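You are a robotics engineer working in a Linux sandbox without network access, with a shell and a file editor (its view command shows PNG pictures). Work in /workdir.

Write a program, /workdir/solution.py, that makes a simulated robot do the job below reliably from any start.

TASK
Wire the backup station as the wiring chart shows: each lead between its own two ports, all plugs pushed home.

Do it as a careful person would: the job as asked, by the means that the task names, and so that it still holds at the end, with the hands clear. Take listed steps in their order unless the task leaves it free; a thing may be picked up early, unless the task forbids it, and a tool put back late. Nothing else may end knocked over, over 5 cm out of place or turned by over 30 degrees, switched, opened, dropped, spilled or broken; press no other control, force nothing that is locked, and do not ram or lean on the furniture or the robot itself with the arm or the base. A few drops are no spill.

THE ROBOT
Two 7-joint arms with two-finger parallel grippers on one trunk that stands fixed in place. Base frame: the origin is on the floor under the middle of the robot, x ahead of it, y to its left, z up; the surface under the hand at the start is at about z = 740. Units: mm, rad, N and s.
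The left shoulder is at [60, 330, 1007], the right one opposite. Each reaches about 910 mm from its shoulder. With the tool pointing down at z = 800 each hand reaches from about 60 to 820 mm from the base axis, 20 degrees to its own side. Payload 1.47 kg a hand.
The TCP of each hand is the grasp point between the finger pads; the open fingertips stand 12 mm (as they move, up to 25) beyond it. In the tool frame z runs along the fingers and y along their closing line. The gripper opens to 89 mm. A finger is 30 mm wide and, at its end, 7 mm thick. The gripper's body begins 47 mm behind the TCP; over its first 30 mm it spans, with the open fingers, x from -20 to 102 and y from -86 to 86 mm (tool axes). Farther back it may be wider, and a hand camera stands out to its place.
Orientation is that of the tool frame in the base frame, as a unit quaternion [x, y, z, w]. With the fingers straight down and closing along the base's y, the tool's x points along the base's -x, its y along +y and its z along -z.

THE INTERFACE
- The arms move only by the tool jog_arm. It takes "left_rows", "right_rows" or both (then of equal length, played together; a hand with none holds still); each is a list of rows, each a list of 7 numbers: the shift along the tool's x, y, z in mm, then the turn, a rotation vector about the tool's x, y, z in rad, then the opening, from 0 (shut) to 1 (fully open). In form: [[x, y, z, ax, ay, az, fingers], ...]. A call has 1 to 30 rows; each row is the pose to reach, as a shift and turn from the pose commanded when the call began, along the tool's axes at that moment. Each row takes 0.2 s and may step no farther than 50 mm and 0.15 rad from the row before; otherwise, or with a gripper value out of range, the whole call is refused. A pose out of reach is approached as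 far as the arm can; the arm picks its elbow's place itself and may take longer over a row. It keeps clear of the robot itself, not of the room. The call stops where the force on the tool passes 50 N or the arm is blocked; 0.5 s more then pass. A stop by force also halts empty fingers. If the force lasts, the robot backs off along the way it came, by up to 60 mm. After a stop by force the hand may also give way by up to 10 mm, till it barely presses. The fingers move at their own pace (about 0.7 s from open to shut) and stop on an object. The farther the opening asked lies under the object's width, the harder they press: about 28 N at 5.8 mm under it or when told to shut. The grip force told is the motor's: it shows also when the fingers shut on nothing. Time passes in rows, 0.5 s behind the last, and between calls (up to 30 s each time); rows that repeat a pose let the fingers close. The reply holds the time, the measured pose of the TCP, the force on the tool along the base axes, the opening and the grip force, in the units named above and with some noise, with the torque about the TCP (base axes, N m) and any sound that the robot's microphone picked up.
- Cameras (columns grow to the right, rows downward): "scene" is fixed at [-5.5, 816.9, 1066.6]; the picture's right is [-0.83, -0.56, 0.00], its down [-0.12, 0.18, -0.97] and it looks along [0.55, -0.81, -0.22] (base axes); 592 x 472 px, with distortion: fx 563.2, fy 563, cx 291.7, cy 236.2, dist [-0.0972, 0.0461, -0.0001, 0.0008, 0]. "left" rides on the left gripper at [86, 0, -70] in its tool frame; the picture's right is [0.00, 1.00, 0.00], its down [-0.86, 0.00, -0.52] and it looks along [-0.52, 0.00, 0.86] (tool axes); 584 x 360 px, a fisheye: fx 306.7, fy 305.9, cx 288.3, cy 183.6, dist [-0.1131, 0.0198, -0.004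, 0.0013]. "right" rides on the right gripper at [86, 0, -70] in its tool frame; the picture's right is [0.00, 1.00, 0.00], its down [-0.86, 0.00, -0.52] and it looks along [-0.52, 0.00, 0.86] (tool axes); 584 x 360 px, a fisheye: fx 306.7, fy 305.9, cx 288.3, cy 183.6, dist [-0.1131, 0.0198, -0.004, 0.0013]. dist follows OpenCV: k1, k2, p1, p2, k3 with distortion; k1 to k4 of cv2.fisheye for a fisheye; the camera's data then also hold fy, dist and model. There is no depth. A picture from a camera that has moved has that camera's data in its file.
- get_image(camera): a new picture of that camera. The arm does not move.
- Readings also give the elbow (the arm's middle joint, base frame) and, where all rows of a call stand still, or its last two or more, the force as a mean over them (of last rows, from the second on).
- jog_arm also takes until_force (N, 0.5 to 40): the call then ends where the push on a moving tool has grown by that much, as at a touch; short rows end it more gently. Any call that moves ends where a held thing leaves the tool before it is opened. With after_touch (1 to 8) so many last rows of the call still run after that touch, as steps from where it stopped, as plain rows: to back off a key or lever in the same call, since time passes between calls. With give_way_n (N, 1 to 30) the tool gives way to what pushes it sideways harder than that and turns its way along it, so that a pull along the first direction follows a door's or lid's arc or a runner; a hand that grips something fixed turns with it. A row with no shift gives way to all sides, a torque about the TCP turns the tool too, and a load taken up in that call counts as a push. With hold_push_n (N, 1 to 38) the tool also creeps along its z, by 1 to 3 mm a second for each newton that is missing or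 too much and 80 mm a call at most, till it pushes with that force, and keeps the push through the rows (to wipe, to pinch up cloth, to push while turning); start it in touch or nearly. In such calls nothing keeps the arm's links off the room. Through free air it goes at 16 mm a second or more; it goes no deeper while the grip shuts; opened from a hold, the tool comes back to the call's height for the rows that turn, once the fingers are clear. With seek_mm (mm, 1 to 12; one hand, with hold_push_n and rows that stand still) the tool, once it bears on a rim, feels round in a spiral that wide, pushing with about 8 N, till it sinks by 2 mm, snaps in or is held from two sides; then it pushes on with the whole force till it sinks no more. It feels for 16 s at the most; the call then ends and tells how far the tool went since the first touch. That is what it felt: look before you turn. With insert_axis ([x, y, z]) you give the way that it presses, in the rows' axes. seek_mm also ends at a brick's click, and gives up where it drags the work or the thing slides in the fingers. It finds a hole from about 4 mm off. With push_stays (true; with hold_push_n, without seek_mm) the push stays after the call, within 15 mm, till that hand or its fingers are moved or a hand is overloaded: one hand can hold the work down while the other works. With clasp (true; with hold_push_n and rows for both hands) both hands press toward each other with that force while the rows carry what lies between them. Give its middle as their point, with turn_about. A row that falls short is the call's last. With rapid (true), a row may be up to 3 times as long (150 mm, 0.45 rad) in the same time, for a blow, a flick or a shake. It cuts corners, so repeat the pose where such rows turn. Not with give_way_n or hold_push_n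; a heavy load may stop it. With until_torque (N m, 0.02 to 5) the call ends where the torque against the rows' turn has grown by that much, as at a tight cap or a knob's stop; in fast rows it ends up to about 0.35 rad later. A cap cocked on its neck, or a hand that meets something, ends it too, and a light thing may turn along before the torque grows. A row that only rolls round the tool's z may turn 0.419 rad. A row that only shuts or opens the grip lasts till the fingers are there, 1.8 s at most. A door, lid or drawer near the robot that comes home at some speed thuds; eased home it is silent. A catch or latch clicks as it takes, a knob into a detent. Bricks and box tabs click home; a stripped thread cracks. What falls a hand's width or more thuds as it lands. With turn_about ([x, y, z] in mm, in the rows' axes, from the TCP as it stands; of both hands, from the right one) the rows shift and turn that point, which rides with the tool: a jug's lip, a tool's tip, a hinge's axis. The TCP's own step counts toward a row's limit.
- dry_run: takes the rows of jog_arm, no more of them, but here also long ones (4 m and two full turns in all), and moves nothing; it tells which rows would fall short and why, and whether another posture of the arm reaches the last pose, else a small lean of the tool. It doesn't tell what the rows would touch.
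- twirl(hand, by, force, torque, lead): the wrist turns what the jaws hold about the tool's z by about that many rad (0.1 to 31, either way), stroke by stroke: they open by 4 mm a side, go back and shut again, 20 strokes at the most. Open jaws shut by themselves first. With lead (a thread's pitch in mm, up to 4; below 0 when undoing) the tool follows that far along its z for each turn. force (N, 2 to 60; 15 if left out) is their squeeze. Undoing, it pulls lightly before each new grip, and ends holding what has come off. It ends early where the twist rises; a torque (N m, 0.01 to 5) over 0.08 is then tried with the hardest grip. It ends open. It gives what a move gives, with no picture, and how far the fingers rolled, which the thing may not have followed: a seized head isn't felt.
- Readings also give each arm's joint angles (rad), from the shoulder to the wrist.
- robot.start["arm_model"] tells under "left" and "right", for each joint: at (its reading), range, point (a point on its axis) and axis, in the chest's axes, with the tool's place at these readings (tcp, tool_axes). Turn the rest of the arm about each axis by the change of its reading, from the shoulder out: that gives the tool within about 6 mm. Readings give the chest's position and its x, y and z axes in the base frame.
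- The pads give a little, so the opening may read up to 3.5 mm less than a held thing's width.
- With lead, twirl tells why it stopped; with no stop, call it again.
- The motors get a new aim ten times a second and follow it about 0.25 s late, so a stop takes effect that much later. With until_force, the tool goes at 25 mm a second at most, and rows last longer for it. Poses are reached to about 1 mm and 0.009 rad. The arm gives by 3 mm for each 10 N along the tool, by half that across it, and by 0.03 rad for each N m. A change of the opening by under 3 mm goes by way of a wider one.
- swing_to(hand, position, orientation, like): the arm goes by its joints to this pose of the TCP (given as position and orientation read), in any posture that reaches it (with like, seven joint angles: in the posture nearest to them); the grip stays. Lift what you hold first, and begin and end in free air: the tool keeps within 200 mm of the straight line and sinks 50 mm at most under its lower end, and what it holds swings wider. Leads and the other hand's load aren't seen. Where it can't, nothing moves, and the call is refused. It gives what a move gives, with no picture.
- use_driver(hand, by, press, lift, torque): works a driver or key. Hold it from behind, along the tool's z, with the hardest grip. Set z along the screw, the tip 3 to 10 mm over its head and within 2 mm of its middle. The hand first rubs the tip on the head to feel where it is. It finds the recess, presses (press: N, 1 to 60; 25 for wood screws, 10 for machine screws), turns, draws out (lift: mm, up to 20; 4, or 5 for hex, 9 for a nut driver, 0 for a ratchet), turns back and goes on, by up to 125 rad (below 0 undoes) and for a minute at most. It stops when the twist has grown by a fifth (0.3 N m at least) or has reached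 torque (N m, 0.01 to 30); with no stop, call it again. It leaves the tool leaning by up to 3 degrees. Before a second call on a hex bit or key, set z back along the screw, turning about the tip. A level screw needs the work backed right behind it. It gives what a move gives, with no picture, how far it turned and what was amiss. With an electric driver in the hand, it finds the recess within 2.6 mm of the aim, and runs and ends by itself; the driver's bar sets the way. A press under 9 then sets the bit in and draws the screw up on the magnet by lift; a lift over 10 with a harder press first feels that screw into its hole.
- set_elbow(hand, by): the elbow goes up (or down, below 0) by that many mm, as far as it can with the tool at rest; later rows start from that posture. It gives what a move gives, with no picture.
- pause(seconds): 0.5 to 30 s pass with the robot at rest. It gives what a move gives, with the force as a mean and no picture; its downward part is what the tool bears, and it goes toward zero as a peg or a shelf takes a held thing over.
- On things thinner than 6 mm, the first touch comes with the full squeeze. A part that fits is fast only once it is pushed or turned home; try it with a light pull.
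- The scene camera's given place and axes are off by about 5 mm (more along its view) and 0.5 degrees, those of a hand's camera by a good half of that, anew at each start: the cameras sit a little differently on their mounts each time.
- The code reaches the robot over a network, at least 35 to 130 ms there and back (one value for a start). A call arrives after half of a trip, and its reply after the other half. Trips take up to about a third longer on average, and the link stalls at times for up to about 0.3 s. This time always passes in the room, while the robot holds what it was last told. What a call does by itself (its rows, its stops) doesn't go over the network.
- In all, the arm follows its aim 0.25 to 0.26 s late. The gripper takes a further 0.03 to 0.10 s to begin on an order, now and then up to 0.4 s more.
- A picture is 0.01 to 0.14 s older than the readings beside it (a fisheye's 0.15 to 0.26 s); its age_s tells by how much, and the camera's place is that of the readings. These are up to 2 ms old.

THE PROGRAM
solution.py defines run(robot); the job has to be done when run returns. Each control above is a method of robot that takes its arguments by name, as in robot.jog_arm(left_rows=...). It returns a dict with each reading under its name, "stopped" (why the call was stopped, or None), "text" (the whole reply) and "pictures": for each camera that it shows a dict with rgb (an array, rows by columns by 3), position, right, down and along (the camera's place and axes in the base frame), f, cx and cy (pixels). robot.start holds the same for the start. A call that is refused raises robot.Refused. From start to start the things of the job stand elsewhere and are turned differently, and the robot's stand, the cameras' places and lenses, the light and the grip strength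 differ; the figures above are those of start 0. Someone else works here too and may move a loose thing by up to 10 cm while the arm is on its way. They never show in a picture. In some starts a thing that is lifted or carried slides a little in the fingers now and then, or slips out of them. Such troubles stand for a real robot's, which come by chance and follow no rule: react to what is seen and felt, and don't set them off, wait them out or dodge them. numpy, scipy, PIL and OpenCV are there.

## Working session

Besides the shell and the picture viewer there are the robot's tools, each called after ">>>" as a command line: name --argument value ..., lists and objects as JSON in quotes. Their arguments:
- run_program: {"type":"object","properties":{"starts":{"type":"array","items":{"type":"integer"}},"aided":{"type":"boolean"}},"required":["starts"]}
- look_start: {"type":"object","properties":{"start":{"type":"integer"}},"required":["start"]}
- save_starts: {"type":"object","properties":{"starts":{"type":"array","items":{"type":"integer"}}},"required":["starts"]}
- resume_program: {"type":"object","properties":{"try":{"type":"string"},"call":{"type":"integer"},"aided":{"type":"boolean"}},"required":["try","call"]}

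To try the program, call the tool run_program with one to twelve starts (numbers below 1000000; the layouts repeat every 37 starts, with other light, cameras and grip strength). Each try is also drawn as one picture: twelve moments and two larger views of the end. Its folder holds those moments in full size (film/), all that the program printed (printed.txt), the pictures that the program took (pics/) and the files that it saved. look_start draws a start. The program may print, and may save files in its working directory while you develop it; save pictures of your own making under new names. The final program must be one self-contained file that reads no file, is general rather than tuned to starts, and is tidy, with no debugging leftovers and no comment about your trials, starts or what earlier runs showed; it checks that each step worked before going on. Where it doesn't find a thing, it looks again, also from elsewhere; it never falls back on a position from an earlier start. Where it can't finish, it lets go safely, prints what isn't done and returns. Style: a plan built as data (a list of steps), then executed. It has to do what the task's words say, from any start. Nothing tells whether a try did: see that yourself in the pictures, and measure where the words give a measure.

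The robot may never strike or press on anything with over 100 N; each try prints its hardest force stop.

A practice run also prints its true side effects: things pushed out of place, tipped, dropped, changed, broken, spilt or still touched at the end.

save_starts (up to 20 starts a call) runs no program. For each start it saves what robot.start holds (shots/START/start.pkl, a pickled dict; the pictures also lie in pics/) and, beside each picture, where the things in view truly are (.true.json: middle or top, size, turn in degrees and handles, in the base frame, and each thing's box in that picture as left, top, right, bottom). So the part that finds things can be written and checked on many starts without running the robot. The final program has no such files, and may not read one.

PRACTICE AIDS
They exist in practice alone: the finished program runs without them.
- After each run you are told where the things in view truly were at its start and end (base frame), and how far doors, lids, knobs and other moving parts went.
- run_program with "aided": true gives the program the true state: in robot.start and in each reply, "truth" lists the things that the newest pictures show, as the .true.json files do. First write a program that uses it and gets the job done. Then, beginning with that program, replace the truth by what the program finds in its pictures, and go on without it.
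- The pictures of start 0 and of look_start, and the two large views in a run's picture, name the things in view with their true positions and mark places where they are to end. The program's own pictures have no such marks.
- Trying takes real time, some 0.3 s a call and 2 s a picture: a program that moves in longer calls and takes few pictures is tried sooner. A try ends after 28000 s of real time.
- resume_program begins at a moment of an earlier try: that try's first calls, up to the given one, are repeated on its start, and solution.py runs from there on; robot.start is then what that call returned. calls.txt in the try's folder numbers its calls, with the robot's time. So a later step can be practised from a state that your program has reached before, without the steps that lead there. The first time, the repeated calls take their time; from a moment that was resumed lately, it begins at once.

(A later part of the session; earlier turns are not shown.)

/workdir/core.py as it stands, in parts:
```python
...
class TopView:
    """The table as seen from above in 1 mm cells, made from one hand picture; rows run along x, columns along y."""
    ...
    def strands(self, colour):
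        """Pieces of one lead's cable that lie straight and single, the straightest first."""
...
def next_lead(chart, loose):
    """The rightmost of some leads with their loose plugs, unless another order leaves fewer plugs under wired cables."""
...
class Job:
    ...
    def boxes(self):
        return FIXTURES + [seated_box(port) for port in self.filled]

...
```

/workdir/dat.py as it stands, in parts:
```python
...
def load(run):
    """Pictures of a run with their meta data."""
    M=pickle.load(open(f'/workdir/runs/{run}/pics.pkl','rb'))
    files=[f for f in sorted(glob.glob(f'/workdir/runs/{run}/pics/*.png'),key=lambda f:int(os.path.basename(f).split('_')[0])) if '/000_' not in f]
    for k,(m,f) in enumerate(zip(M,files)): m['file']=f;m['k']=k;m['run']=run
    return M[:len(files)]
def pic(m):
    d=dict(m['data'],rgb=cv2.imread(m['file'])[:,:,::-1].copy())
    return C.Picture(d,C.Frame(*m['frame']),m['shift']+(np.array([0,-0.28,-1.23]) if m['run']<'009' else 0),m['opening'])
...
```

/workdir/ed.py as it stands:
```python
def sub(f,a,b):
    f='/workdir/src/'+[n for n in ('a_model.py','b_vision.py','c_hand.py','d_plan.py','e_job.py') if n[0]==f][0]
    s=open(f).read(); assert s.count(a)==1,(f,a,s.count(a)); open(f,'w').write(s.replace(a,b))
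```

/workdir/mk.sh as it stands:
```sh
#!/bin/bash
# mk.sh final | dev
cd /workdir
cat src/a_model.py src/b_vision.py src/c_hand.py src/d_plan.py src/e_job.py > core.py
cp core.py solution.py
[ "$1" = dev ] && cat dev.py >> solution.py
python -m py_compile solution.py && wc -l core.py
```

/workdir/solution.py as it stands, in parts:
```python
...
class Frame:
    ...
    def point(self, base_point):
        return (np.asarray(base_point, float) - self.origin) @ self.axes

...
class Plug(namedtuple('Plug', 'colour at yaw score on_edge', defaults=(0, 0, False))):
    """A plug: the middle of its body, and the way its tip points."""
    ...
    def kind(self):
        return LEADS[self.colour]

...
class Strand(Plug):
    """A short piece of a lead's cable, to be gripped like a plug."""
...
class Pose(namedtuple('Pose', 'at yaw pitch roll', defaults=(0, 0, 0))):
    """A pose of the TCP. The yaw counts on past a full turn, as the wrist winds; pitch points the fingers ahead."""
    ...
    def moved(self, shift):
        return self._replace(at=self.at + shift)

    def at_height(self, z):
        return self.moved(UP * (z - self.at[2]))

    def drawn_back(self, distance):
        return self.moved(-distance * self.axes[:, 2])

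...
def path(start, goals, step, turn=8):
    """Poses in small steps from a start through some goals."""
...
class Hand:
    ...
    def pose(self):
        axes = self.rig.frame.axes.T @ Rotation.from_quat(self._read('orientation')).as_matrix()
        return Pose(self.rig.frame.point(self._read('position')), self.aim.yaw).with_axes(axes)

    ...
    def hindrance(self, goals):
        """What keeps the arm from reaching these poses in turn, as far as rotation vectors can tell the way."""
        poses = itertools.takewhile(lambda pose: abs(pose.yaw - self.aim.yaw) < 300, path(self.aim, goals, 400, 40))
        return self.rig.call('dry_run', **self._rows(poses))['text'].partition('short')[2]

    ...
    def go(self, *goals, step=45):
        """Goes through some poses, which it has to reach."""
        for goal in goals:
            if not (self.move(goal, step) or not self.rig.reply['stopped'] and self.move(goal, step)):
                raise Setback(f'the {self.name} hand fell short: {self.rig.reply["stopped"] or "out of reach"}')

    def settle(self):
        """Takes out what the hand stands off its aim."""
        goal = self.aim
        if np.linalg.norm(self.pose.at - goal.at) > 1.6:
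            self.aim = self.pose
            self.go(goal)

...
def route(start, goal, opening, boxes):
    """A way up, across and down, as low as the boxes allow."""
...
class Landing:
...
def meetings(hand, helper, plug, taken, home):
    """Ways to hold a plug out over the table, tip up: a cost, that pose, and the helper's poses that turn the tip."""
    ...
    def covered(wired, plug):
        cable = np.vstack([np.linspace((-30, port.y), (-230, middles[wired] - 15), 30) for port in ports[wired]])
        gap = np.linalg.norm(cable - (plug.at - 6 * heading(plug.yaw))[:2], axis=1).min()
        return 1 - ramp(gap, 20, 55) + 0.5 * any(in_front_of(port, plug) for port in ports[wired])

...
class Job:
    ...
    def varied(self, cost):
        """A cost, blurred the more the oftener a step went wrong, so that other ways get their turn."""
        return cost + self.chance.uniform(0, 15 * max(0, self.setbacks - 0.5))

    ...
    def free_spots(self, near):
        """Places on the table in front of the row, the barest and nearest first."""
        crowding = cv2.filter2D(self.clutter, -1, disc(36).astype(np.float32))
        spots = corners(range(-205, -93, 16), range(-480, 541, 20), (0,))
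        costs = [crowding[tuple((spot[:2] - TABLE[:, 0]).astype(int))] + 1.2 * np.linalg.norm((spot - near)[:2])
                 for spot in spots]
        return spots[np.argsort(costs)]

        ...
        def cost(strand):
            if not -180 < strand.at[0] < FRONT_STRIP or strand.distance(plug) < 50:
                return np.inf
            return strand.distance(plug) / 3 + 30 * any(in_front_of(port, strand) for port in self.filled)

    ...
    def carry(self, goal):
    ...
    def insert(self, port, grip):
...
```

```bash
cd /workdir && sed -n 300,560p src/e_job.py; cat dev.py; cat ed.py
```

```text
        strand = min(strands, key=lambda strand: self.varied(cost(strand)) - 60 * strand.score)
        grip = self.choose_grip(strand, None, view, turns=(0, 180))
        self.grasp(strand, grip._replace(opening=max(grip.opening, 16), shift=0))
        return grip.hand, strand

    def tug(self, plug):
        """Draws a plug away from the devices by its cable."""
        def cost(strand):
            if not -180 < strand.at[0] < FRONT_STRIP or strand.distance(plug) < 50:
                return np.inf
            return strand.distance(plug) / 3 + 30 * any(in_front_of(port, strand) for port in self.filled)

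        hand, strand = self.take_cable(plug.colour, (-90, plug.at[1]), cost)
        goal = np.array([max(strand.at[0] - 130, -230), (3 * strand.at[1] - plug.at[1]) / 2, strand.at[2] + 15])
        hand.move(hand.aim.moved(goal - strand.at), step=3, until_force=4)
        self.let_go()
        self.sightings[plug.colour] = [plug._replace(at=plug.at - (70, 0, 0), score=0.3)]

    def haul_in(self, port):
        """Lifts a plug that hangs over the table's front edge by its cable, and lays it on the table."""
        colour = self.chart[port]
        y = next((other.y for other in self.filled if self.chart[other] == colour), port.y)
        hand, strand = self.take_cable(colour, (-150, y), lambda strand: 0 if strand.at[0] < -225 else np.inf)
        for x, z in ((-190, 150), (-70, 250), (-165, 60)):
            hand.move(hand.aim._replace(at=np.array([x, (y + strand.at[1]) / 2, z])), step=5, until_force=4)
        self.let_go()

    # -------- moving the held plug

    def carry(self, goal):
        hand = self.load[0]
        width = hand.width
        hand.go(hand.aim.at_height(max(hand.aim.at[2], 80)), step=15)
        if np.linalg.norm(hand.force) > 4.5:
            raise Setback('the plug is caught')
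        if hand.width > EMPTY:
            self.travel(hand, goal, step=25)
        if hand.width < EMPTY or abs(hand.width - width) > 2.5:
            raise Setback('the plug has slipped')

    def let_go(self):
        hand, self.load = self.load[0], None
        hand.set_opening(max(hand.width + 11, 22))
        hand.go(hand.aim.drawn_back(38))

    def hold_out(self, home):
        """Holds the plug out where the other hand reaches it; returns that hand's poses for turning its tip."""
        hand, plug, taken = self.load
        helper = self.other(hand)
        for _, held, poses in sorted(meetings(hand, helper, plug, taken, home), key=lambda way: self.varied(way[0]))[:24]:
            if not (hand.hindrance([hand.aim.at_height(160), held]) or helper.hindrance([poses[0].drawn_back(70), *poses])):
                self.carry(held)
                hand.settle()
                return [pose.moved(hand.pose.at - held.at) for pose in poses]
        raise Setback(f'the hands can not meet to turn the {plug.colour} plug')

    def turn_flat(self, home):
        """Has the other hand give a plug that is held on its edge a quarter turn between the opened fingers."""
        hand, plug, taken = self.load
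        helper, (at_tip, *turning) = self.other(hand), self.hold_out(home)
        self.parked.discard(helper)
        helper.opening = 22
        try:
            helper.go(at_tip.drawn_back(70), at_tip)
            helper.settle()
            helper.set_opening(0)
            if helper.width > 2:
                hand.set_opening(plug.kind.width + 16)
                helper.go(*turning)
        finally:
            hand.set_opening(0)
            helper.set_opening(plug.kind.width + 10)
            helper.move(helper.aim.drawn_back(70))
            self.park(helper)
        if abs(hand.width - plug.kind.width) > 2:
            raise Setback(f'the {plug.colour} plug was not turned flat')
        self.load = hand, plug._replace(at=plug.at + UP * plug.rise, on_edge=False), taken

    def draw_out(self, port):
        """Drags the held plug along the table, away from the devices, which also pushes its neighbours on."""
        hand, plug, _ = self.load
        places = [plug._replace(at=np.array([x, *plug.at[1:]]), yaw=plug.yaw + 12) for x in (-82, -97, -112, -127)]
        laid = min((laid for laid in places if not any(in_front_of(other, laid) for other in PORTS)),
                   key=lambda laid: min(direct_cost(self.hands, laid, port, self.boxes), 200) - laid.at[0] / 3)
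        hand.go(hand.aim.moved(UP * 3.5))
        goal = hand.aim.moved(laid.at - plug.at)
        if hand.move(goal.moved([-16, 0, 0]), step=5, until_force=12):
            hand.go(goal, step=10)
        self.let_go()
        self.sightings[plug.colour].insert(0, laid._replace(score=0.8))

    def put_down(self, port=None):
        """Lays the held plug on a bare spot from which it can go to a port."""
        hand, plug, taken = self.load
        near = plug.at if port is None else np.array([plug.at[0], (3 * plug.at[1] + port.y) / 4, 0])
        options = []
        for rank, spot in enumerate(self.free_spots(near)[:60]):
            for yaw, strangeness in ((plug.yaw, 0), (wrap(plug.yaw) / 2, 8), (0, 16)):
                laid = plug._replace(at=spot + UP * plug.kind.height / 2, yaw=yaw, score=0.8)
                poses = [pose for pose in hand.windings(pose_to_bring(plug, taken, laid))
                         if abs(pose.yaw - hand.aim.yaw) < 200 and clearance(pose, hand.width + 11, self.boxes) > 5]
                onward = direct_cost(self.hands, laid, port, self.boxes) if poses else np.inf
                options += [(onward + strangeness + hand.effort(pose) + 2 * rank, hand, (laid, pose))
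                            for pose in poses if onward < np.inf]
            if sum(cost < 40 for cost, _, _ in options) >= 4:
                break
        _, choice = self.cheapest(options, lambda h, choice: route(h.aim, choice[1], h.opening, self.boxes))
        if not choice:
            raise Setback(f'there is no place to lay the {plug.colour} plug')
        laid, pose = choice
        self.carry(pose.moved(UP * 12))
        self.lower(hand, pose)
        self.let_go()
        self.sightings[plug.colour].insert(0, laid)

    def insert(self, port, grip):
        hand, plug, taken = self.load
        home = pose_to_bring(plug, taken, seated(plug.colour, port), grip.home.roll)._replace(yaw=grip.home.yaw)
        self.carry(home.moved([-42, 0, 0]))
        nearby = [(abs(other.y - port.y), off) for other, off in open_ports(hand.picture()).items()]
        home = home.moved([0, min(nearby + [(130, 0)])[1], 0])
        for seek in (5, 9):
            hand.go(home.moved([-plug.kind.tip - 7, 0, 0]))
            hand.settle()
            hand.jog([hand.aim] * 5, hold_push_n=20, seek_mm=seek, insert_axis=hand.aim.axes[0].tolist())
            hand.aim = hand.pose
            if self.rig.heard('snap'):
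                self.filled[port] = grip
                self.let_go()
                return
            hand.go(hand.aim.moved([-16, 0, 0]), step=5)
            if hand.width < plug.kind.width - 3:
                break
        hand.go(hand.aim.moved([-25, 0, 0]))
        raise Setback(f'the {plug.colour} plug did not go into {port.name}')

    # -------- the steps of wiring

    def reseat(self, port):
        """Pulls a plug out of its port, at which it pops only if it was home, and pushes it home anew."""
        self.rig.pops.pop()
        grip, plug = self.filled.pop(port), seated(self.chart[port], port)
        self.grasp(plug, grip._replace(pose=grip.home, opening=port.kind.width + 14, shift=0))
        grip.hand.go(grip.hand.aim.moved([-25, 0, 0]), step=3)
        self.insert(port, grip)

    def mend(self):
        """Finds out where plugs that were heard to pop have come loose, trying the nearest ports first."""
        for port in sorted(self.filled, key=lambda port: sum(abs(at[1] - port.y) for at in self.rig.pops)):
            if self.rig.pops:
                self.look_over((-90, port.y))
            if self.rig.pops and port in self.filled:
                self.reseat(port)
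        self.rig.pops.clear()

    def clear_port(self, port):
        """Draws out the plugs that would be hard to take under a plug in that port."""
        for colour in LEADS:
            plugs = [plug for plug in self.loose_plugs(colour) if plug.score > 0.4 and in_front_of(port, plug)]
            for plug in plugs[colour == self.chart[port]:]:
                self.take(plug, None)
                self.draw_out(None)

    def connect(self, port):
        """Brings a loose plug of the chart's colour to a port, by way of a better place if need be."""
        for tries in range(self.setbacks, self.setbacks + 4):
            self.mend()
            plug = self.search(port)
            if not plug:
                self.haul_in(port)
            elif plug.at[0] > FRONT_STRIP and (tries == 2 or not grips(self.hands, plug, None, self.boxes)):
                self.tug(plug)
            elif (grip := self.take(plug, port)).home:
                if self.load[1].on_edge:
                    self.turn_flat(grip.home)
                self.insert(port, grip)
                return
            elif self.load[1].at[0] > FRONT_STRIP:
                self.draw_out(port)
            else:
                self.put_down(port)
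        raise Setback(f'no grip takes the {self.chart[port]} plug to {port.name}')

    def recover(self):
        """Lays down what is held, or notes where it was lost, and gets the hands free."""
        if self.load:
            self.load[0].set_opening(0)
        if self.load and self.load[0].width > EMPTY:
            try:
                self.put_down()
            except Setback as setback:
                print(f'while laying a plug down: {setback}')
        if self.load:
            hand, plug, _ = self.load
            if hand.width > EMPTY:
                hand.move(hand.aim.at_height(28), step=4, until_force=6)
            self.sightings[plug.colour] = [Plug(plug.colour, np.append(hand.aim.at[:2], plug.kind.height / 2), score=0.3)]
            self.let_go()
        for hand in self.hands:
            if hand.aim.at[2] < 95:
                hand.move(hand.aim.at_height(95))
            if hand.wound_up and hand not in self.parked:
                self.free_shoulder(hand)

    def withdraw(self):
        for hand in self.hands:
            self.park(hand)


# ---------------------------------------------------------------- the plan

PREPARATION = [('find_station',), ('read_chart',), ('survey',), ('feel_table',)]
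CHECKS = [('mend',), ('check_ports',)]
ROUNDS = 3


def wiring_steps(job, colour):
    """The steps for the open ports of one lead, the right-hand port first."""
    ports = [port for port in reversed(PORTS) if job.chart[port] == colour and port not in job.filled]
    return [(action, port) for port in ports for action in ('clear_port', 'connect')]


def execute(job, step, tries=4):
    """Runs one step, again if it goes wrong; tells whether it was done."""
    action, *ports = step
    for job.setbacks in range(tries):
        try:
            getattr(job, action)(*ports)
            return True
        except Setback as setback:
            print(f'{action}: {setback}')
        try:
            job.recover()
        except Setback as setback:
            print(f'recover: {setback}')
        if ports and ports[0] in job.filled:
            return True
    return False


def run(robot):
    job = Job(robot)
    if not all(execute(job, step) for step in PREPARATION):
        print('Not done: nothing is wired.')
        return
    for _ in range(ROUNDS):
        waiting = list(filter(job.loose_count, LEADS))
        while waiting:
            colour = next_lead(job.chart, {colour: job.loose_plugs(colour) for colour in waiting})
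            waiting.remove(colour)
            for step in wiring_steps(job, colour) + ([] if waiting else CHECKS):
                execute(job, step)
    execute(job, ('withdraw',))
    for port in PORTS:
        if port not in job.filled:
            print(f'Not done: the {job.chart[port]} lead is not in {port.name}.')
    print(f'{len(job.filled)} of {len(PORTS)} plugs are home.')


# ================================================================ development logging (not part of the final program)
import pickle as _pk, inspect as _ins, sys as _sys, traceback as _tb
_LOG = open('log.txt', 'w'); _PICS = []; _JOB = [None]
def _log(*a):
    print(*a, file=_LOG); _LOG.flush()
def _things(r):
    T = r.get('truth')
    return (T['things'] if isinstance(T, dict) else T) or []
def _f(v):
    if isinstance(v, Plug): return f'{v.colour}@{v.at[:2].round(1)}/{v.yaw:.0f}/s{v.score:.2f}'+'E'*v.on_edge
    if isinstance(v, Port): return v.name
    if isinstance(v, Hand): return v.name
    if isinstance(v, Pose): return f'{v.at.round(1)}y{v.yaw:.0f}p{v.pitch:.0f}r{v.roll:.0f}'
    if isinstance(v, Grip): return f'Grip({v.hand.name} {_f(v.pose)} turn{v.turn} home={_f(v.home)} o{v.opening:.0f}) {v.shift}'
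    if isinstance(v, TopView): return 'view'
    if isinstance(v, tuple): return '(' + ','.join(_f(x) for x in v) + ')'
    if isinstance(v, list): return "list"
    if isinstance(v, np.ndarray): return str(v.round(1)) if v.ndim == 1 else "array"
    if isinstance(v, float): return f'{v:.1f}'
    return str(v)[:80]
_N = [0]
_call0 = Rig.call
def _call(self, control, **k):
    r = _call0(self, control, **k); _N[0] += 1
    if control == 'dry_run':
        if 'short' in r['text']: _log(f'      #{_N[0]} dry', r['text'][:170])
    elif control != 'get_image':
        h = k.get('hand') or ('left' if 'left_rows' in k else 'right'); H = [x for x in _JOB[0].hands if x.name == h][0]
        extra = [l[:170] for l in r['text'].split('\n') if not l.startswith(('left_', 'right_', 'chest', 'clock')) and 'joints allow' not in l]
        _log(f"      #{_N[0]} t{r['clock']} {h[0]} {_f(H.pose)} F{H.force.round(0)} w{H.width} ez{r[h+'_elbow'][2]:.0f} q7 {','.join(f'{q:.1f}' for q in r[h+'_joint angles'])}", {a: b for a, b in k.items() if 'rows' not in a and a != 'insert_axis'} or '', *extra)
    return r
Rig.call = _call
_pic0 = Hand.picture
def _picture(self):
    p = _pic0(self); J = _JOB[0]
    p.things = _things(self.rig.reply); p.frame = self.rig.frame
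    stack = [f.function for f in _ins.stack()[1:12] if not f.function.startswith('_') and f.function != 'wrapped']
    _PICS.append(dict(n=_N[0], hand=self.name, stack=stack, things=p.things, frame=(self.rig.frame.origin, self.rig.frame.yaw), shift=self.mount_shift,
                      opening=self.width, filled=[q.name for q in J.filled], load=J.load and (tuple(J.load[1]), tuple(J.load[2])), target=_T[0] and tuple(_T[0]),
                      data={a: b for a, b in self.rig.reply['pictures'][self.name].items() if a != 'rgb'}))
    _pk.dump(_PICS, open('pics.pkl', 'wb')); _log(f'      #{_N[0]} PIC {len(_PICS)-1}', stack[:2])
    return p
Hand.picture = _picture
_T = [None]
def _trace(name):
    f = getattr(Job, name)
    def wrapped(self, *a, **k):
        _JOB[0] = self
        if name == 'look_closely': _T[0] = a[0]
        _log(name, *[_f(x) for x in a])
        try: r = f(self, *a, **k)
        except Setback as e: _log('  !!', name, e); raise
        if r is not None: _log('  ->', name, _f(r))
        if name in ('survey', 'feel_table', 'find_station'): _log('  frame', self.rig.frame.origin.round(1), round(self.rig.frame.yaw, 2), {c: [_f(p) for p in v] for c, v in self.sightings.items()} if name == 'survey' else '')
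        return r
    setattr(Job, name, wrapped)
for _n in 'find_station read_chart survey feel_table connect search choose_grip look_closely grasp hold_out tug haul_in reseat turn_flat free_shoulder touch_table draw_out put_down insert recover withdraw check_ports'.split():
    if hasattr(Job, _n): _trace(_n)
def sub(f,a,b):
    f='/workdir/src/'+[n for n in ('a_model.py','b_vision.py','c_hand.py','d_plan.py','e_job.py') if n[0]==f][0]
    s=open(f).read(); assert s.count(a)==1,(f,a,s.count(a)); open(f,'w').write(s.replace(a,b))
```

```bash
cd /workdir && ls runs | tail -15 && cat lg.py && grep -n -B14 -A8 -i "force on the tool\|passed 50\|stopped" runs/017_start53/log.txt | grep -v "until_force" | cut -c1-230 | head -60
```

```text
015_start8
015_start9
016_start18
017_start37
017_start41
017_start49
017_start52
017_start53
017_start59
017_start64
017_start65
017_start66
017_start69
017_start71
017_start73
import sys,re
# lg.py run pattern before after : compact log excerpts
L=[l.rstrip() for l in open(f'runs/{sys.argv[1]}/log.txt') if ' dry ' not in l]
def short(l):
    l=re.sub(r'stopped in row (\d+) \(\w+ hand\): ',r'STOP\1 ',l);l=re.sub(r'; the commanded.*','',l);l=l.replace('the force on the tool changed by as much as was asked','force').replace("{'until_force': 4}",'G').replace('it sank and bears again, or is held from two sides','sank').replace("'hold_push_n': 20, 'seek_mm': ",'seek')
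    l=re.sub(r'the \w+ tool went since the first touch','went',l);l=re.sub(r' +',' ',l);l=re.sub(r' ez\d+ q7 \S+','',l) if len(sys.argv)<6 else l
    return l[:230]
b,a=int(sys.argv[3]),int(sys.argv[4]);last=-1
for i,l in enumerate(L):
    if re.search(sys.argv[2],l):
        if max(i-b,last+1)>last+1 and (a or b): print('...')
        for j in range(max(i-b,last+1),min(len(L),i+a+1)): print(short(L[j]));last=j
4-      #1 t6.2 r [-298.3 -547.7  258.7]y-35p-0r0 F[-0. -1.  1.] w88.8 ez1161 q7 0.7,-1.1,-0.8,2.4,-0.7,1.6,-2.4 
5-      #3 t8.4 l [-138.9   44.5  290.8]y-0p58r0 F[ 1. -0. -1.] w88.8 ez1295 q7 0.7,-0.4,0.0,2.6,-1.4,0.6,-1.4 
6-      #4 PIC 0 ['read_chart', 'execute']
7-survey
8-      #6 t11.1 l [-183.6  330.9  224. ]y-0p0r-0 F[0. 1. 0.] w88.8 ez1263 q7 0.9,-0.6,-0.9,2.4,-0.5,1.2,-2.9 
9-      #7 PIC 1 ['look', 'look_over']
10-      #9 t26.2 l [-181.6  -89.3  223.5]y-0p-0r-0 F[-0. -0.  0.] w88.8 ez1289 q7 1.3,0.2,-0.5,1.9,0.1,1.1,-2.4 
11-      #10 PIC 2 ['look', 'look_over']
12-  frame [597.   49.1 740. ] 0.09 {'red': ['red@[ -37. -163.]/94/s0.68', 'red@[ -91. -170.]/94/s0.67'], 'black': ['black@[-103.  -77.]/98/s0.72', 'black@[-50. -69.]/98/s0.67', 'black@[-122. -146.]/-160/s0.49'], 'white': ['white@
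13-feel_table
14-touch_table array
15-      #12 t39.1 l [-141.8  -99.5   95.8]y0p-0r0 F[-1. -0. -1.] w88.8 ez1244 q7 1.2,0.5,-0.5,1.9,0.3,0.9,-2.6 
16-      #13 t40.5 l [-142.3  -99.6   60.7]y-0p-0r0 F[0. 0. 0.] w29.5 ez1235 q7 1.2,0.5,-0.5,1.9,0.3,0.8,-2.6 
19-      #16 t46.9 l [-141.2  -99.2   94.2]y-0p-0r0 F[-1.  1.  1.] w29.8 ez1248 q7 1.2,0.5,-0.5,1.9,0.3,0.9,-2.6 
20-  -> touch_table [-142.3 -100.5    0.6]
21-touch_table array
22-      #18 t48.2 l [-204.6  -20.5   96.1]y-0p0r-0 F[ 0. -1. -0.] w29.8 ez1291 q7 1.2,0.1,-0.5,2.3,0.1,0.7,-2.5 
23-      #19 t49.1 l [-202.8  -19.8   60.3]y0p-0r0 F[ 0.  0. -0.] w29.5 ez1281 q7 1.3,0.2,-0.5,2.3,0.2,0.6,-2.6 
26-      #22 t53.9 l [-204.9  -19.9   94.1]y-0p0r-0 F[-1. -0. -1.] w30.0 ez1291 q7 1.3,0.2,-0.5,2.3,0.1,0.7,-2.5 
27-  -> touch_table [-205.1  -19.9    0.6]
28-  frame [597.   49.1 740.6] 0.09 
29-connect power station 12 V
30-search power station 12 V
31-  -> search black@[-50. -69.]/98/s0.67
32-choose_grip black@[-50. -69.]/98/s0.67 power station 12 V
33-  -> choose_grip Grip(left [-63.8 -70.9  29.2]y8p20r0 turn-90 home=None o40) 0
34-look_closely black@[-50. -69.]/98/s0.67 Grip(left [-63.8 -70.9  29.2]y8p20r0 turn-90 home=None o40) 0
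35-      #24 t56.9 l [-204.6  -21.2   94.8]y-0p-0r0 F[ 1. -0. -0.] w39.7 ez1289 q7 1.3,0.2,-0.5,2.3,0.1,0.7,-2.5 
36-      #25 t58.5 l [-62.8 -72.6 126.3]y8p12r1 F[-1.  1.  0.] w39.6 ez1244 q7 1.2,0.5,-0.6,1.8,0.2,0.8,-2.4 
37-      #26 PIC 3 ['look', 'look_closely']
38-  -> look_closely (view,black@[-49. -68.]/98/s0.71)
39-choose_grip black@[-49. -68.]/98/s0.71 power station 12 V view
40-  -> choose_grip Grip(left [-62.8 -69.9  29.2]y8p20r0 turn-90 home=None o54) 0
41-grasp black@[-49. -68.]/98/s0.71 Grip(left [-62.8 -69.9  29.2]y8p20r0 turn-90 home=None o54) 0
42-      #28 t69.2 l [-62.6 -70.1  96.3]y8p20r0 F[-0. -0. -0.] w54.2 ez1240 q7 1.3,0.5,-0.6,2.0,0.1,0.5,-2.3 
43-      #29 t70.2 l [-63.4 -68.8  48. ]y8p20r0 F[0. 0. 1.] w54.2 ez1222 q7 1.3,0.6,-0.6,2.0,0.1,0.4,-2.3 
44-      #30 t71.0 l [-63.  -70.4  45.1]y8p20r-0 F[ 1.  0. -0.] w54.2 ez1222 q7 1.3,0.6,-0.6,2.0,0.1,0.4,-2.3 
46:      #32 t74.4 l [-62.2 -71.5  30.3]y8p20r-0 F[-1. -1.  4.] w30.0 ez1212 q7 1.2,0.7,-0.6,2.0,0.1,0.4,-2.3  stops so far: 1, the hardest at 50 N stopped in row 2 (left hand): the force on the tool passed its limit at 50 N (the 
47-  -> grasp True
48-draw_out power station 12 V
49-      #33 t75.7 l [-62.8 -71.1  31.3]y8p20r-0 F[-0.  0.  0.] w30.0 ez1211 q7 1.2,0.7,-0.6,2.0,0.1,0.4,-2.3  stops so far: 1, the hardest at 50 N
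51-      #35 t79.2 l [-95.2 -70.4  31.2]y8p20r-0 F[ 1.  0. -0.] w30.0 ez1222 q7 1.3,0.6,-0.6,2.1,0.1,0.4,-2.2  stops so far: 1, the hardest at 50 N
52-      #36 t80.4 l [-95.1 -70.3  31.3]y8p20r-0 F[ 0. -0. -0.] w40.9 ez1227 q7 1.3,0.6,-0.6,2.1,0.1,0.4,-2.2  stops so far: 1, the hardest at 50 N
53-      #37 t81.2 l [-107.2  -72.7   68.1]y8p20r-0 F[ 1.  0. -0.] w40.9 ez1244 q7 1.4,0.5,-0.7,2.1,0.1,0.4,-2.2  stops so far: 1, the hardest at 50 N
54-search power station 12 V
--
56-choose_grip black@[-82. -68.]/110/s0.80 power station 12 V
57-      #38 t82.8 l [-108.3  -71.4   93.1]y8p20r-0 F[ 0. -0.  0.] w40.9 ez1256 q7 1.4,0.4,-0.7,2.1,0.0,0.5,-2.2  stops so far: 1, the hardest at 50 N
58-      #39 t86.1 l [-295.9  450.3  259.6]y35p-0r0 F[-0.  0. -0.] w40.9 ez1153 q7 0.7,-1.2,-0.8,2.4,-0.8,1.7,-2.3  stops so far: 1, the hardest at 50 N
59-  -> choose_grip Grip(right [-78.9 -76.4  27.4]y-250p8r0 turn0 home=[ -24.  -376.    57.4]y-360p8r0 o22) 0
60-look_closely black@[-82. -68.]/110/s0.80 Grip(right [-78.9 -76.4  27.4]y-250p8r0 turn0 home=[ -24.  -376.    57.4]y-360p8r0 o22) 0
61-      #41 t91.5 r [-135.6 -200.1  160.2]y-194p0r0 F[-0. -0.  0.] w21.6 ez1300 q7 0.7,-0.0,-0.2,2.3,-0.0,0.9,0.7  stops so far: 1, the hardest at 50 N
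62-      #42 t93.5 r [-78.3 -77.9 125.3]y-250p-0r0 F[-1.  1. -0.] w21.6 ez1261 q7 0.8,0.4,-0.3,1.9,0.1,0.9,1.7  stops so far: 1, the hardest at 50 N
63-      #43 PIC 4 ['look', 'look_closely']
64-  -> look_closely (view,black@[-78. -69.]/98/s0.77)
65-choose_grip black@[-78. -69.]/98/s0.77 power station 12 V view
66-  -> choose_grip Grip(right [-76.8 -77.9  27.4]y-262p8r0 turn0 home=[ -24.  -376.    57.4]y-360p8r0 o19) 0
67-grasp black@[-78. -69.]/98/s0.77 Grip(right [-76.8 -77.9  27.4]y-262p8r0 turn0 home=[ -24.  -376.    57.4]y-360p8r0 o19) 0
68-      #45 t105.4 r [-77.5 -79.   95.4]y-262p8r0 F[ 1.  1. -0.] w18.9 ez1255 q7 0.8,0.4,-0.2,1.9,0.3,0.8,1.7  stops so far: 1, the hardest at 50 N
69-      #46 t106.3 r [-76.9 -78.9  45.6]y-262p8r-0 F[-0. -0.  1.] w18.9 ez1243 q7 0.7,0.5,-0.2,2.0,0.4,0.7,1.7  stops so far: 1, the hardest at 50 N
```

```bash
cd /workdir && awk 'length>120{print FILENAME":"FNR": "length}' src/*.py; grep -n -B8 -A10 "out of reach" runs/017_start52/log.txt | cut -c1-260 | head -60
```

```text
src/b_vision.py:395: 126
src/d_plan.py:169: 122
src/d_plan.py:182: 121
src/d_plan.py:191: 121
src/e_job.py:349: 122
src/e_job.py:350: 124
src/e_job.py:496: 122
60-search monitor DC IN
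61-      #44 t101.1 r [ -24.8 -375.2  173.7]y-360p4r0 F[-1.  1. -0.] w23.2 ez1248 q7 1.5,0.6,-1.7,2.2,0.7,1.1,2.6 
62-      #45 t105.7 r [ -94.7 -232.7  196.3]y-203p2r-0 F[-0. -1. -1.] w23.2 ez1294 q7 2.3,0.3,-2.0,2.2,0.3,1.1,0.5 
63-      #46 t110.3 r [-162.2  -91.8  217.4]y-47p1r0 F[-1. -0.  1.] w23.2 ez1297 q7 2.7,0.3,-2.0,2.2,0.3,1.1,-1.8 
64-      #47 t112.1 r [-184.6  -48.4  223.8]y0p-0r-0 F[ 0. -0. -0.] w23.2 ez1297 q7 2.7,0.2,-1.9,2.1,0.2,1.1,-2.5 
65-      #48 PIC 5 ['look', 'look_over']
66-  -> search black@[-224.  -67.]/80/s0.75
67-choose_grip black@[-224.  -67.]/80/s0.75 monitor DC IN
68:      #49 t124.7 r [-237.6 -485.4  256.8]y-31p0r-0 F[-0.  0. -1.] w23.2 ez1259 q7 2.6,0.7,-3.1,2.6,0.1,1.3,-3.1  right hand out of reach, approached as far as the arm can: row 11 (row 11: joint 3, 7 at its end (1 is at the shoulder); short by 23.0 mm and 0.
69:      #50 t125.5 r [-237.  -493.7  257.2]y-32p0r-1 F[-0. -1. -1.] w23.2 ez1261 q7 2.6,0.7,-3.1,2.6,0.0,1.3,-3.1  right hand out of reach, approached as far as the arm can: row 1 (row 1: joint 3, 7 at its end (1 is at the shoulder); short by 23.0 mm and 0.01
70:  !! choose_grip the right hand fell short: out of reach
71:  !! connect the right hand fell short: out of reach
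72-recover
73-free_shoulder right
74-      #51 t126.3 r [-236.9 -494.   259.2]y-32p-0r-1 F[ 1. -0.  0.] w23.2 ez1261 q7 2.6,0.7,-3.1,2.6,0.0,1.3,-3.1 
75-      #52 t127.0 r [-236.8 -494.   259.2]y-32p-0r-1 F[ 0. -0.  0.] w23.2 ez1261 q7 2.6,0.7,-3.1,2.6,0.0,1.3,-3.1 
76-      #53 t131.7 r [-236.8 -494.7  259.9]y-32p-0r-1 F[-1. -0. -0.] w23.2 ez1263 q7 -0.5,-0.7,0.0,2.6,0.0,1.3,-3.0 {'hand': 'right', 'position': [308.6, -444.7, 999.9], 'orientation': [0.275, 0.962, -0.006, -0.002], 'like': [-0.5235926535897932, -0.719, 0.07
77-connect monitor DC IN
78-search monitor DC IN
79-  -> search black@[-224.  -67.]/80/s0.75
80-choose_grip black@[-224.  -67.]/80/s0.75 monitor DC IN
81-      #54 t133.5 r [-244.9 -549.7  260. ]y-35p0r0 F[-0. -0. -0.] w23.2 ez1269 q7 -0.3,-0.7,-0.2,2.5,-0.1,1.3,-3.0 
```

```bash
cd /workdir && cp -r src src_017 && cat > /tmp/p.py <<'EOF'
import sys; sys.path.insert(0,'/workdir')
from ed import sub
sub('e', """        if arrived and hand.pose.at[2] > goal.at[2] + 0.8:
""", """        if arrived and not -1 < hand.pose.at[2] - goal.at[2] < 0.8:
""")
sub('e', """        if hand not in self.parked:
            frame = self.rig.frame
            rest = Pose(frame.point([300, hand.side * 500, frame.origin[2] + 260]),
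                        hand.side * np.clip(hand.side * (hand.aim.yaw + frame.yaw), 35, 380) - frame.yaw)
            hand.go(*route(hand.aim, rest, hand.opening, self.boxes))
            self.parked.add(hand)
""", """        \"\"\"Brings a hand to its own side, or near enough to be out of the other's way.\"\"\"
        if hand in self.parked:
            return
        frame = self.rig.frame
        rest = Pose(frame.point([300, hand.side * 500, frame.origin[2] + 260]),
                    hand.side * np.clip(hand.side * (hand.aim.yaw + frame.yaw), 35, 380) - frame.yaw)
        try:
            hand.go(*route(hand.aim, rest, hand.opening, self.boxes))
        except Setback:
            if np.linalg.norm(hand.aim.at - rest.at) > 80:
                raise
        self.parked.add(hand)
""")
sub('b', """        found = [Strand(colour, np.append(place, 2), np.degrees(np.arctan2(sine, cosine)) / 2, np.hypot(sine, cosine) / force)
                 for place, (cosine, sine, force) in zip(places, grain[tuple(cells.T)])]
""", """        cosine, sine, force = grain[tuple(cells.T)].T
        yaws, straightness = np.degrees(np.arctan2(sine, cosine)) / 2, np.hypot(sine, cosine) / force
        found = [Strand(colour, np.append(place, 2), *rest) for place, *rest in zip(places, yaws, straightness)]
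""")
sub('d', """    found = []
    for x, aside, turn, slope in itertools.product((-230, -190, -150), range(0, 361, 40), range(-225, 226, 25), (45, 25)):
""", """    places, found = itertools.product((-230, -190, -150), range(0, 361, 40)), []
    for (x, aside), turn, slope in itertools.product(places, range(-225, 226, 25), (45, 25)):
""")
sub('d', '''    """The rightmost of some leads with their loose plugs, unless another order leaves fewer plugs under wired cables."""
''', '''    """The rightmost of the waiting leads, unless another order leaves fewer loose plugs under wired cables."""
''')
sub('d', """    costs = {(first, later): sum(covered(first, plug) for plug in loose[later]) + 0.2 * (middles[first] > middles[later])
             for first, later in itertools.permutations(loose, 2)}
""", """    def cost(first, later):
        return sum(covered(first, plug) for plug in loose[later]) + 0.2 * (middles[first] > middles[later])

    costs = {pair: cost(*pair) for pair in itertools.permutations(loose, 2)}
""")
sub('e', """        for _, held, poses in sorted(meetings(hand, helper, plug, taken, home), key=lambda way: self.varied(way[0]))[:24]:
            if not (hand.hindrance([hand.aim.at_height(160), held]) or helper.hindrance([poses[0].drawn_back(70), *poses])):
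                self.carry(held)
                hand.settle()
                return [pose.moved(hand.pose.at - held.at) for pose in poses]
""", """        ways = sorted(meetings(hand, helper, plug, taken, home), key=lambda way: self.varied(way[0]))
        for _, held, poses in ways[:24]:
            if hand.hindrance([hand.aim.at_height(160), held]) or helper.hindrance([poses[0].drawn_back(70), *poses]):
                continue
            self.carry(held)
            hand.settle()
            return [pose.moved(hand.pose.at - held.at) for pose in poses]
""")
sub('e', """            self.sightings[plug.colour] = [Plug(plug.colour, np.append(hand.aim.at[:2], plug.kind.height / 2), score=0.3)]
""", """            below = np.append(hand.aim.at[:2], plug.kind.height / 2)
            self.sightings[plug.colour] = [Plug(plug.colour, below, score=0.3)]
""")
sub('e', """        spots, heights = self.free_spots(next(hand.aim.at for hand in self.hands if hand not in self.parked)), []
""", """        working = min(self.hands, key=self.parked.__contains__)
        spots, heights = self.free_spots(working.aim.at), []
""".replace("key=self.parked.__contains__", "key=lambda hand: hand in self.parked"))
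EOF
python /tmp/p.py && ./mk.sh final && awk 'length>120{print FILENAME":"FNR": "length}' solution.py
cat > /tmp/un.py <<'EOF'
import ast,re,collections
s=open('/workdir/solution.py').read();t=ast.parse(s)
cnt=collections.Counter(re.findall(r'[A-Za-z_]\w*',s))
names=set()
for n in ast.walk(t):
    if isinstance(n,(ast.FunctionDef,ast.ClassDef)): names.add(n.name)
    if isinstance(n,ast.Name) and isinstance(n.ctx,ast.Store): names.add(n.id)
    if isinstance(n,ast.Attribute) and isinstance(n.ctx,ast.Store): names.add(n.attr)
    if isinstance(n,ast.alias): names.add(n.asname or n.name)
print([n for n in names if cnt[n]<2])
# unused locals / args
for f in ast.walk(t):
    if isinstance(f,ast.FunctionDef):
        st={n.id for n in ast.walk(f) if isinstance(n,ast.Name) and isinstance(n.ctx,ast.Store)}|{a.arg for a in f.args.args}
        ld={n.id for n in ast.walk(f) if isinstance(n,ast.Name) and isinstance(n.ctx,ast.Load)}
        u=st-ld-{'_','self'}
        if u: print(f.name,u)
EOF
python /tmp/un.py
```

```text
1425 core.py
['__call__']
```

```bash
cd /workdir && grep -l "strands" *.py; grep -l "meetings" *.py; grep -l "next_lead" *.py; cat t23.py | head -40; cat dat.py | head -30
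```

```text
core.py
solution.py
t17.py
core.py
solution.py
t14.py
core.py
solution.py
t2.py
import core as C, numpy as np, cv2, pickle
from dat import *
D=pickle.load(open('dirs_0.pkl','rb'))+pickle.load(open('dirs_1.pkl','rb'));ims=[]
for col in C.LEADS:
  for close in(1,0):
    d=[x for x in D if x['fits'][0][0]==col and x['close']==close and max(f[3] for f in x['fits'])>0.4]
    if not d: continue
    mg=np.array([abs(x['fits'][0][3]-x['fits'][1][3]) for x in d]);print(col,close,len(d),np.percentile(mg,[0,2,5,10,50]).round(3).tolist(),sum(x['fits'][0][3]<x['fits'][1][3] for x in d))
    for x,g in zip(d,mg):
        if g<0.035:
            f=C.Plug(*max(x['fits'],key=lambda f:f[3]));im=cv2.resize(np.clip(x['rgb'][20:-20,20:-20,::-1],0,255).astype(np.uint8),None,fx=2,fy=2)
            p=[tuple(int(q) for q in ((f.at+t*C.heading(f.yaw))[:2]-x['corner']-20)[::-1]*2) for t in(0,14)];cv2.arrowedLine(im,*p,(255,0,255),1,tipLength=.4)
            ims.append(label(im,f"{x['run'][1:3]}_{x['run'][9:]}:{x['k']} {'c' if close else 'o'} {f.score:.2f} {g:.2f}"))
print(len(ims));sheet(ims[:54],9)
import core as C, numpy as np, pickle, glob, cv2, os, json
np.set_printoptions(precision=1,suppress=True,linewidth=170)
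def load(run):
    """Pictures of a run with their meta data."""
    M=pickle.load(open(f'/workdir/runs/{run}/pics.pkl','rb'))
    files=[f for f in sorted(glob.glob(f'/workdir/runs/{run}/pics/*.png'),key=lambda f:int(os.path.basename(f).split('_')[0])) if '/000_' not in f]
    for k,(m,f) in enumerate(zip(M,files)): m['file']=f;m['k']=k;m['run']=run
    return M[:len(files)]
def pic(m):
    d=dict(m['data'],rgb=cv2.imread(m['file'])[:,:,::-1].copy())
    return C.Picture(d,C.Frame(*m['frame']),m['shift']+(np.array([0,-0.28,-1.23]) if m['run']<'009' else 0),m['opening'])
def boxes(m): return C.FIXTURES+[C.seated_box(p) for p in C.PORTS if p.name in m['filled']]
def truth(m):
    F=C.Frame(*m['frame'])
    return [(t['name'].split()[0],F.point(t['centre']),C.wrap(t['yaw']+90-F.yaw),t) for t in m['things'] if 'plug' in t['name']]
def sheet(ims,cols=3,name='v/a.png'):
    h=max(i.shape[0] for i in ims);w=max(i.shape[1] for i in ims)
    ims=[cv2.copyMakeBorder(np.ascontiguousarray(i),0,h-i.shape[0],0,w-i.shape[1],0) for i in ims]
    while len(ims)%cols: ims.append(ims[0]*0)
    cv2.imwrite(name,np.vstack([np.hstack(ims[i:i+cols]) for i in range(0,len(ims),cols)]))
def label(im,t):
    im=np.ascontiguousarray(im);cv2.putText(im,t,(3,14),0,0.5,(0,255,255),1);return im
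if __name__=='__main__':
    import sys
    ims=[]
    for a in sys.argv[1:]:
        run,ks=a.split(':');M=load(run)
        for k in ks.split(','): ims.append(label(cv2.imread(M[int(k)]['file']),f"{run[4:]} {k} {M[int(k)]['stack'][0]}"))
    sheet(ims)
```

```bash
cd /workdir && cat src_017/*.py > /tmp/old_core.py && cat > /tmp/eq.py <<'EOF'
import sys; sys.path[:0]=['/workdir','/tmp']
import core as C, old_core as O, numpy as np
from dat import *
M=load('017_start53')
for m in M[1:8]:
    p=pic(m); a=C.TopView(p,boxes(m)); b=O.TopView(p,boxes(m))
    for col in C.LEADS:
        x,y=a.strands(col),b.strands(col)
        assert len(x)==len(y) and all(np.allclose(i.at,j.at) and abs(i.yaw-j.yaw)<1e-4 and abs(i.score-j.score)<1e-5 for i,j in zip(x,y))
    print(m['k'],[len(a.strands(c)) for c in C.LEADS])
chart=dict(zip(C.PORTS,'blue yellow yellow blue white red white black red black'.split()))
rng=np.random.default_rng(0)
for _ in range(20):
    loose={c:[C.Plug(c,np.array([rng.uniform(-240,-30),rng.uniform(-400,400),5]),rng.uniform(-180,180)) for _ in range(2)] for c in C.LEADS}
    assert C.next_lead(chart,loose)==O.next_lead(chart,loose)
print('same')
EOF
python /tmp/eq.py && tail -5 solution.py
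```

```text
1 [0, 8, 10, 21, 21]
2 [25, 17, 33, 24, 21]
3 [13, 6, 19, 14, 2]
4 [0, 22, 25, 1, 0]
5 [16, 9, 8, 0, 0]
6 [22, 17, 18, 2, 0]
7 [10, 25, 24, 6, 0]
same
    execute(job, ('withdraw',))
    for port in PORTS:
        if port not in job.filled:
            print(f'Not done: the {job.chart[port]} lead is not in {port.name}.')
    print(f'{len(job.filled)} of {len(PORTS)} plugs are home.')
```

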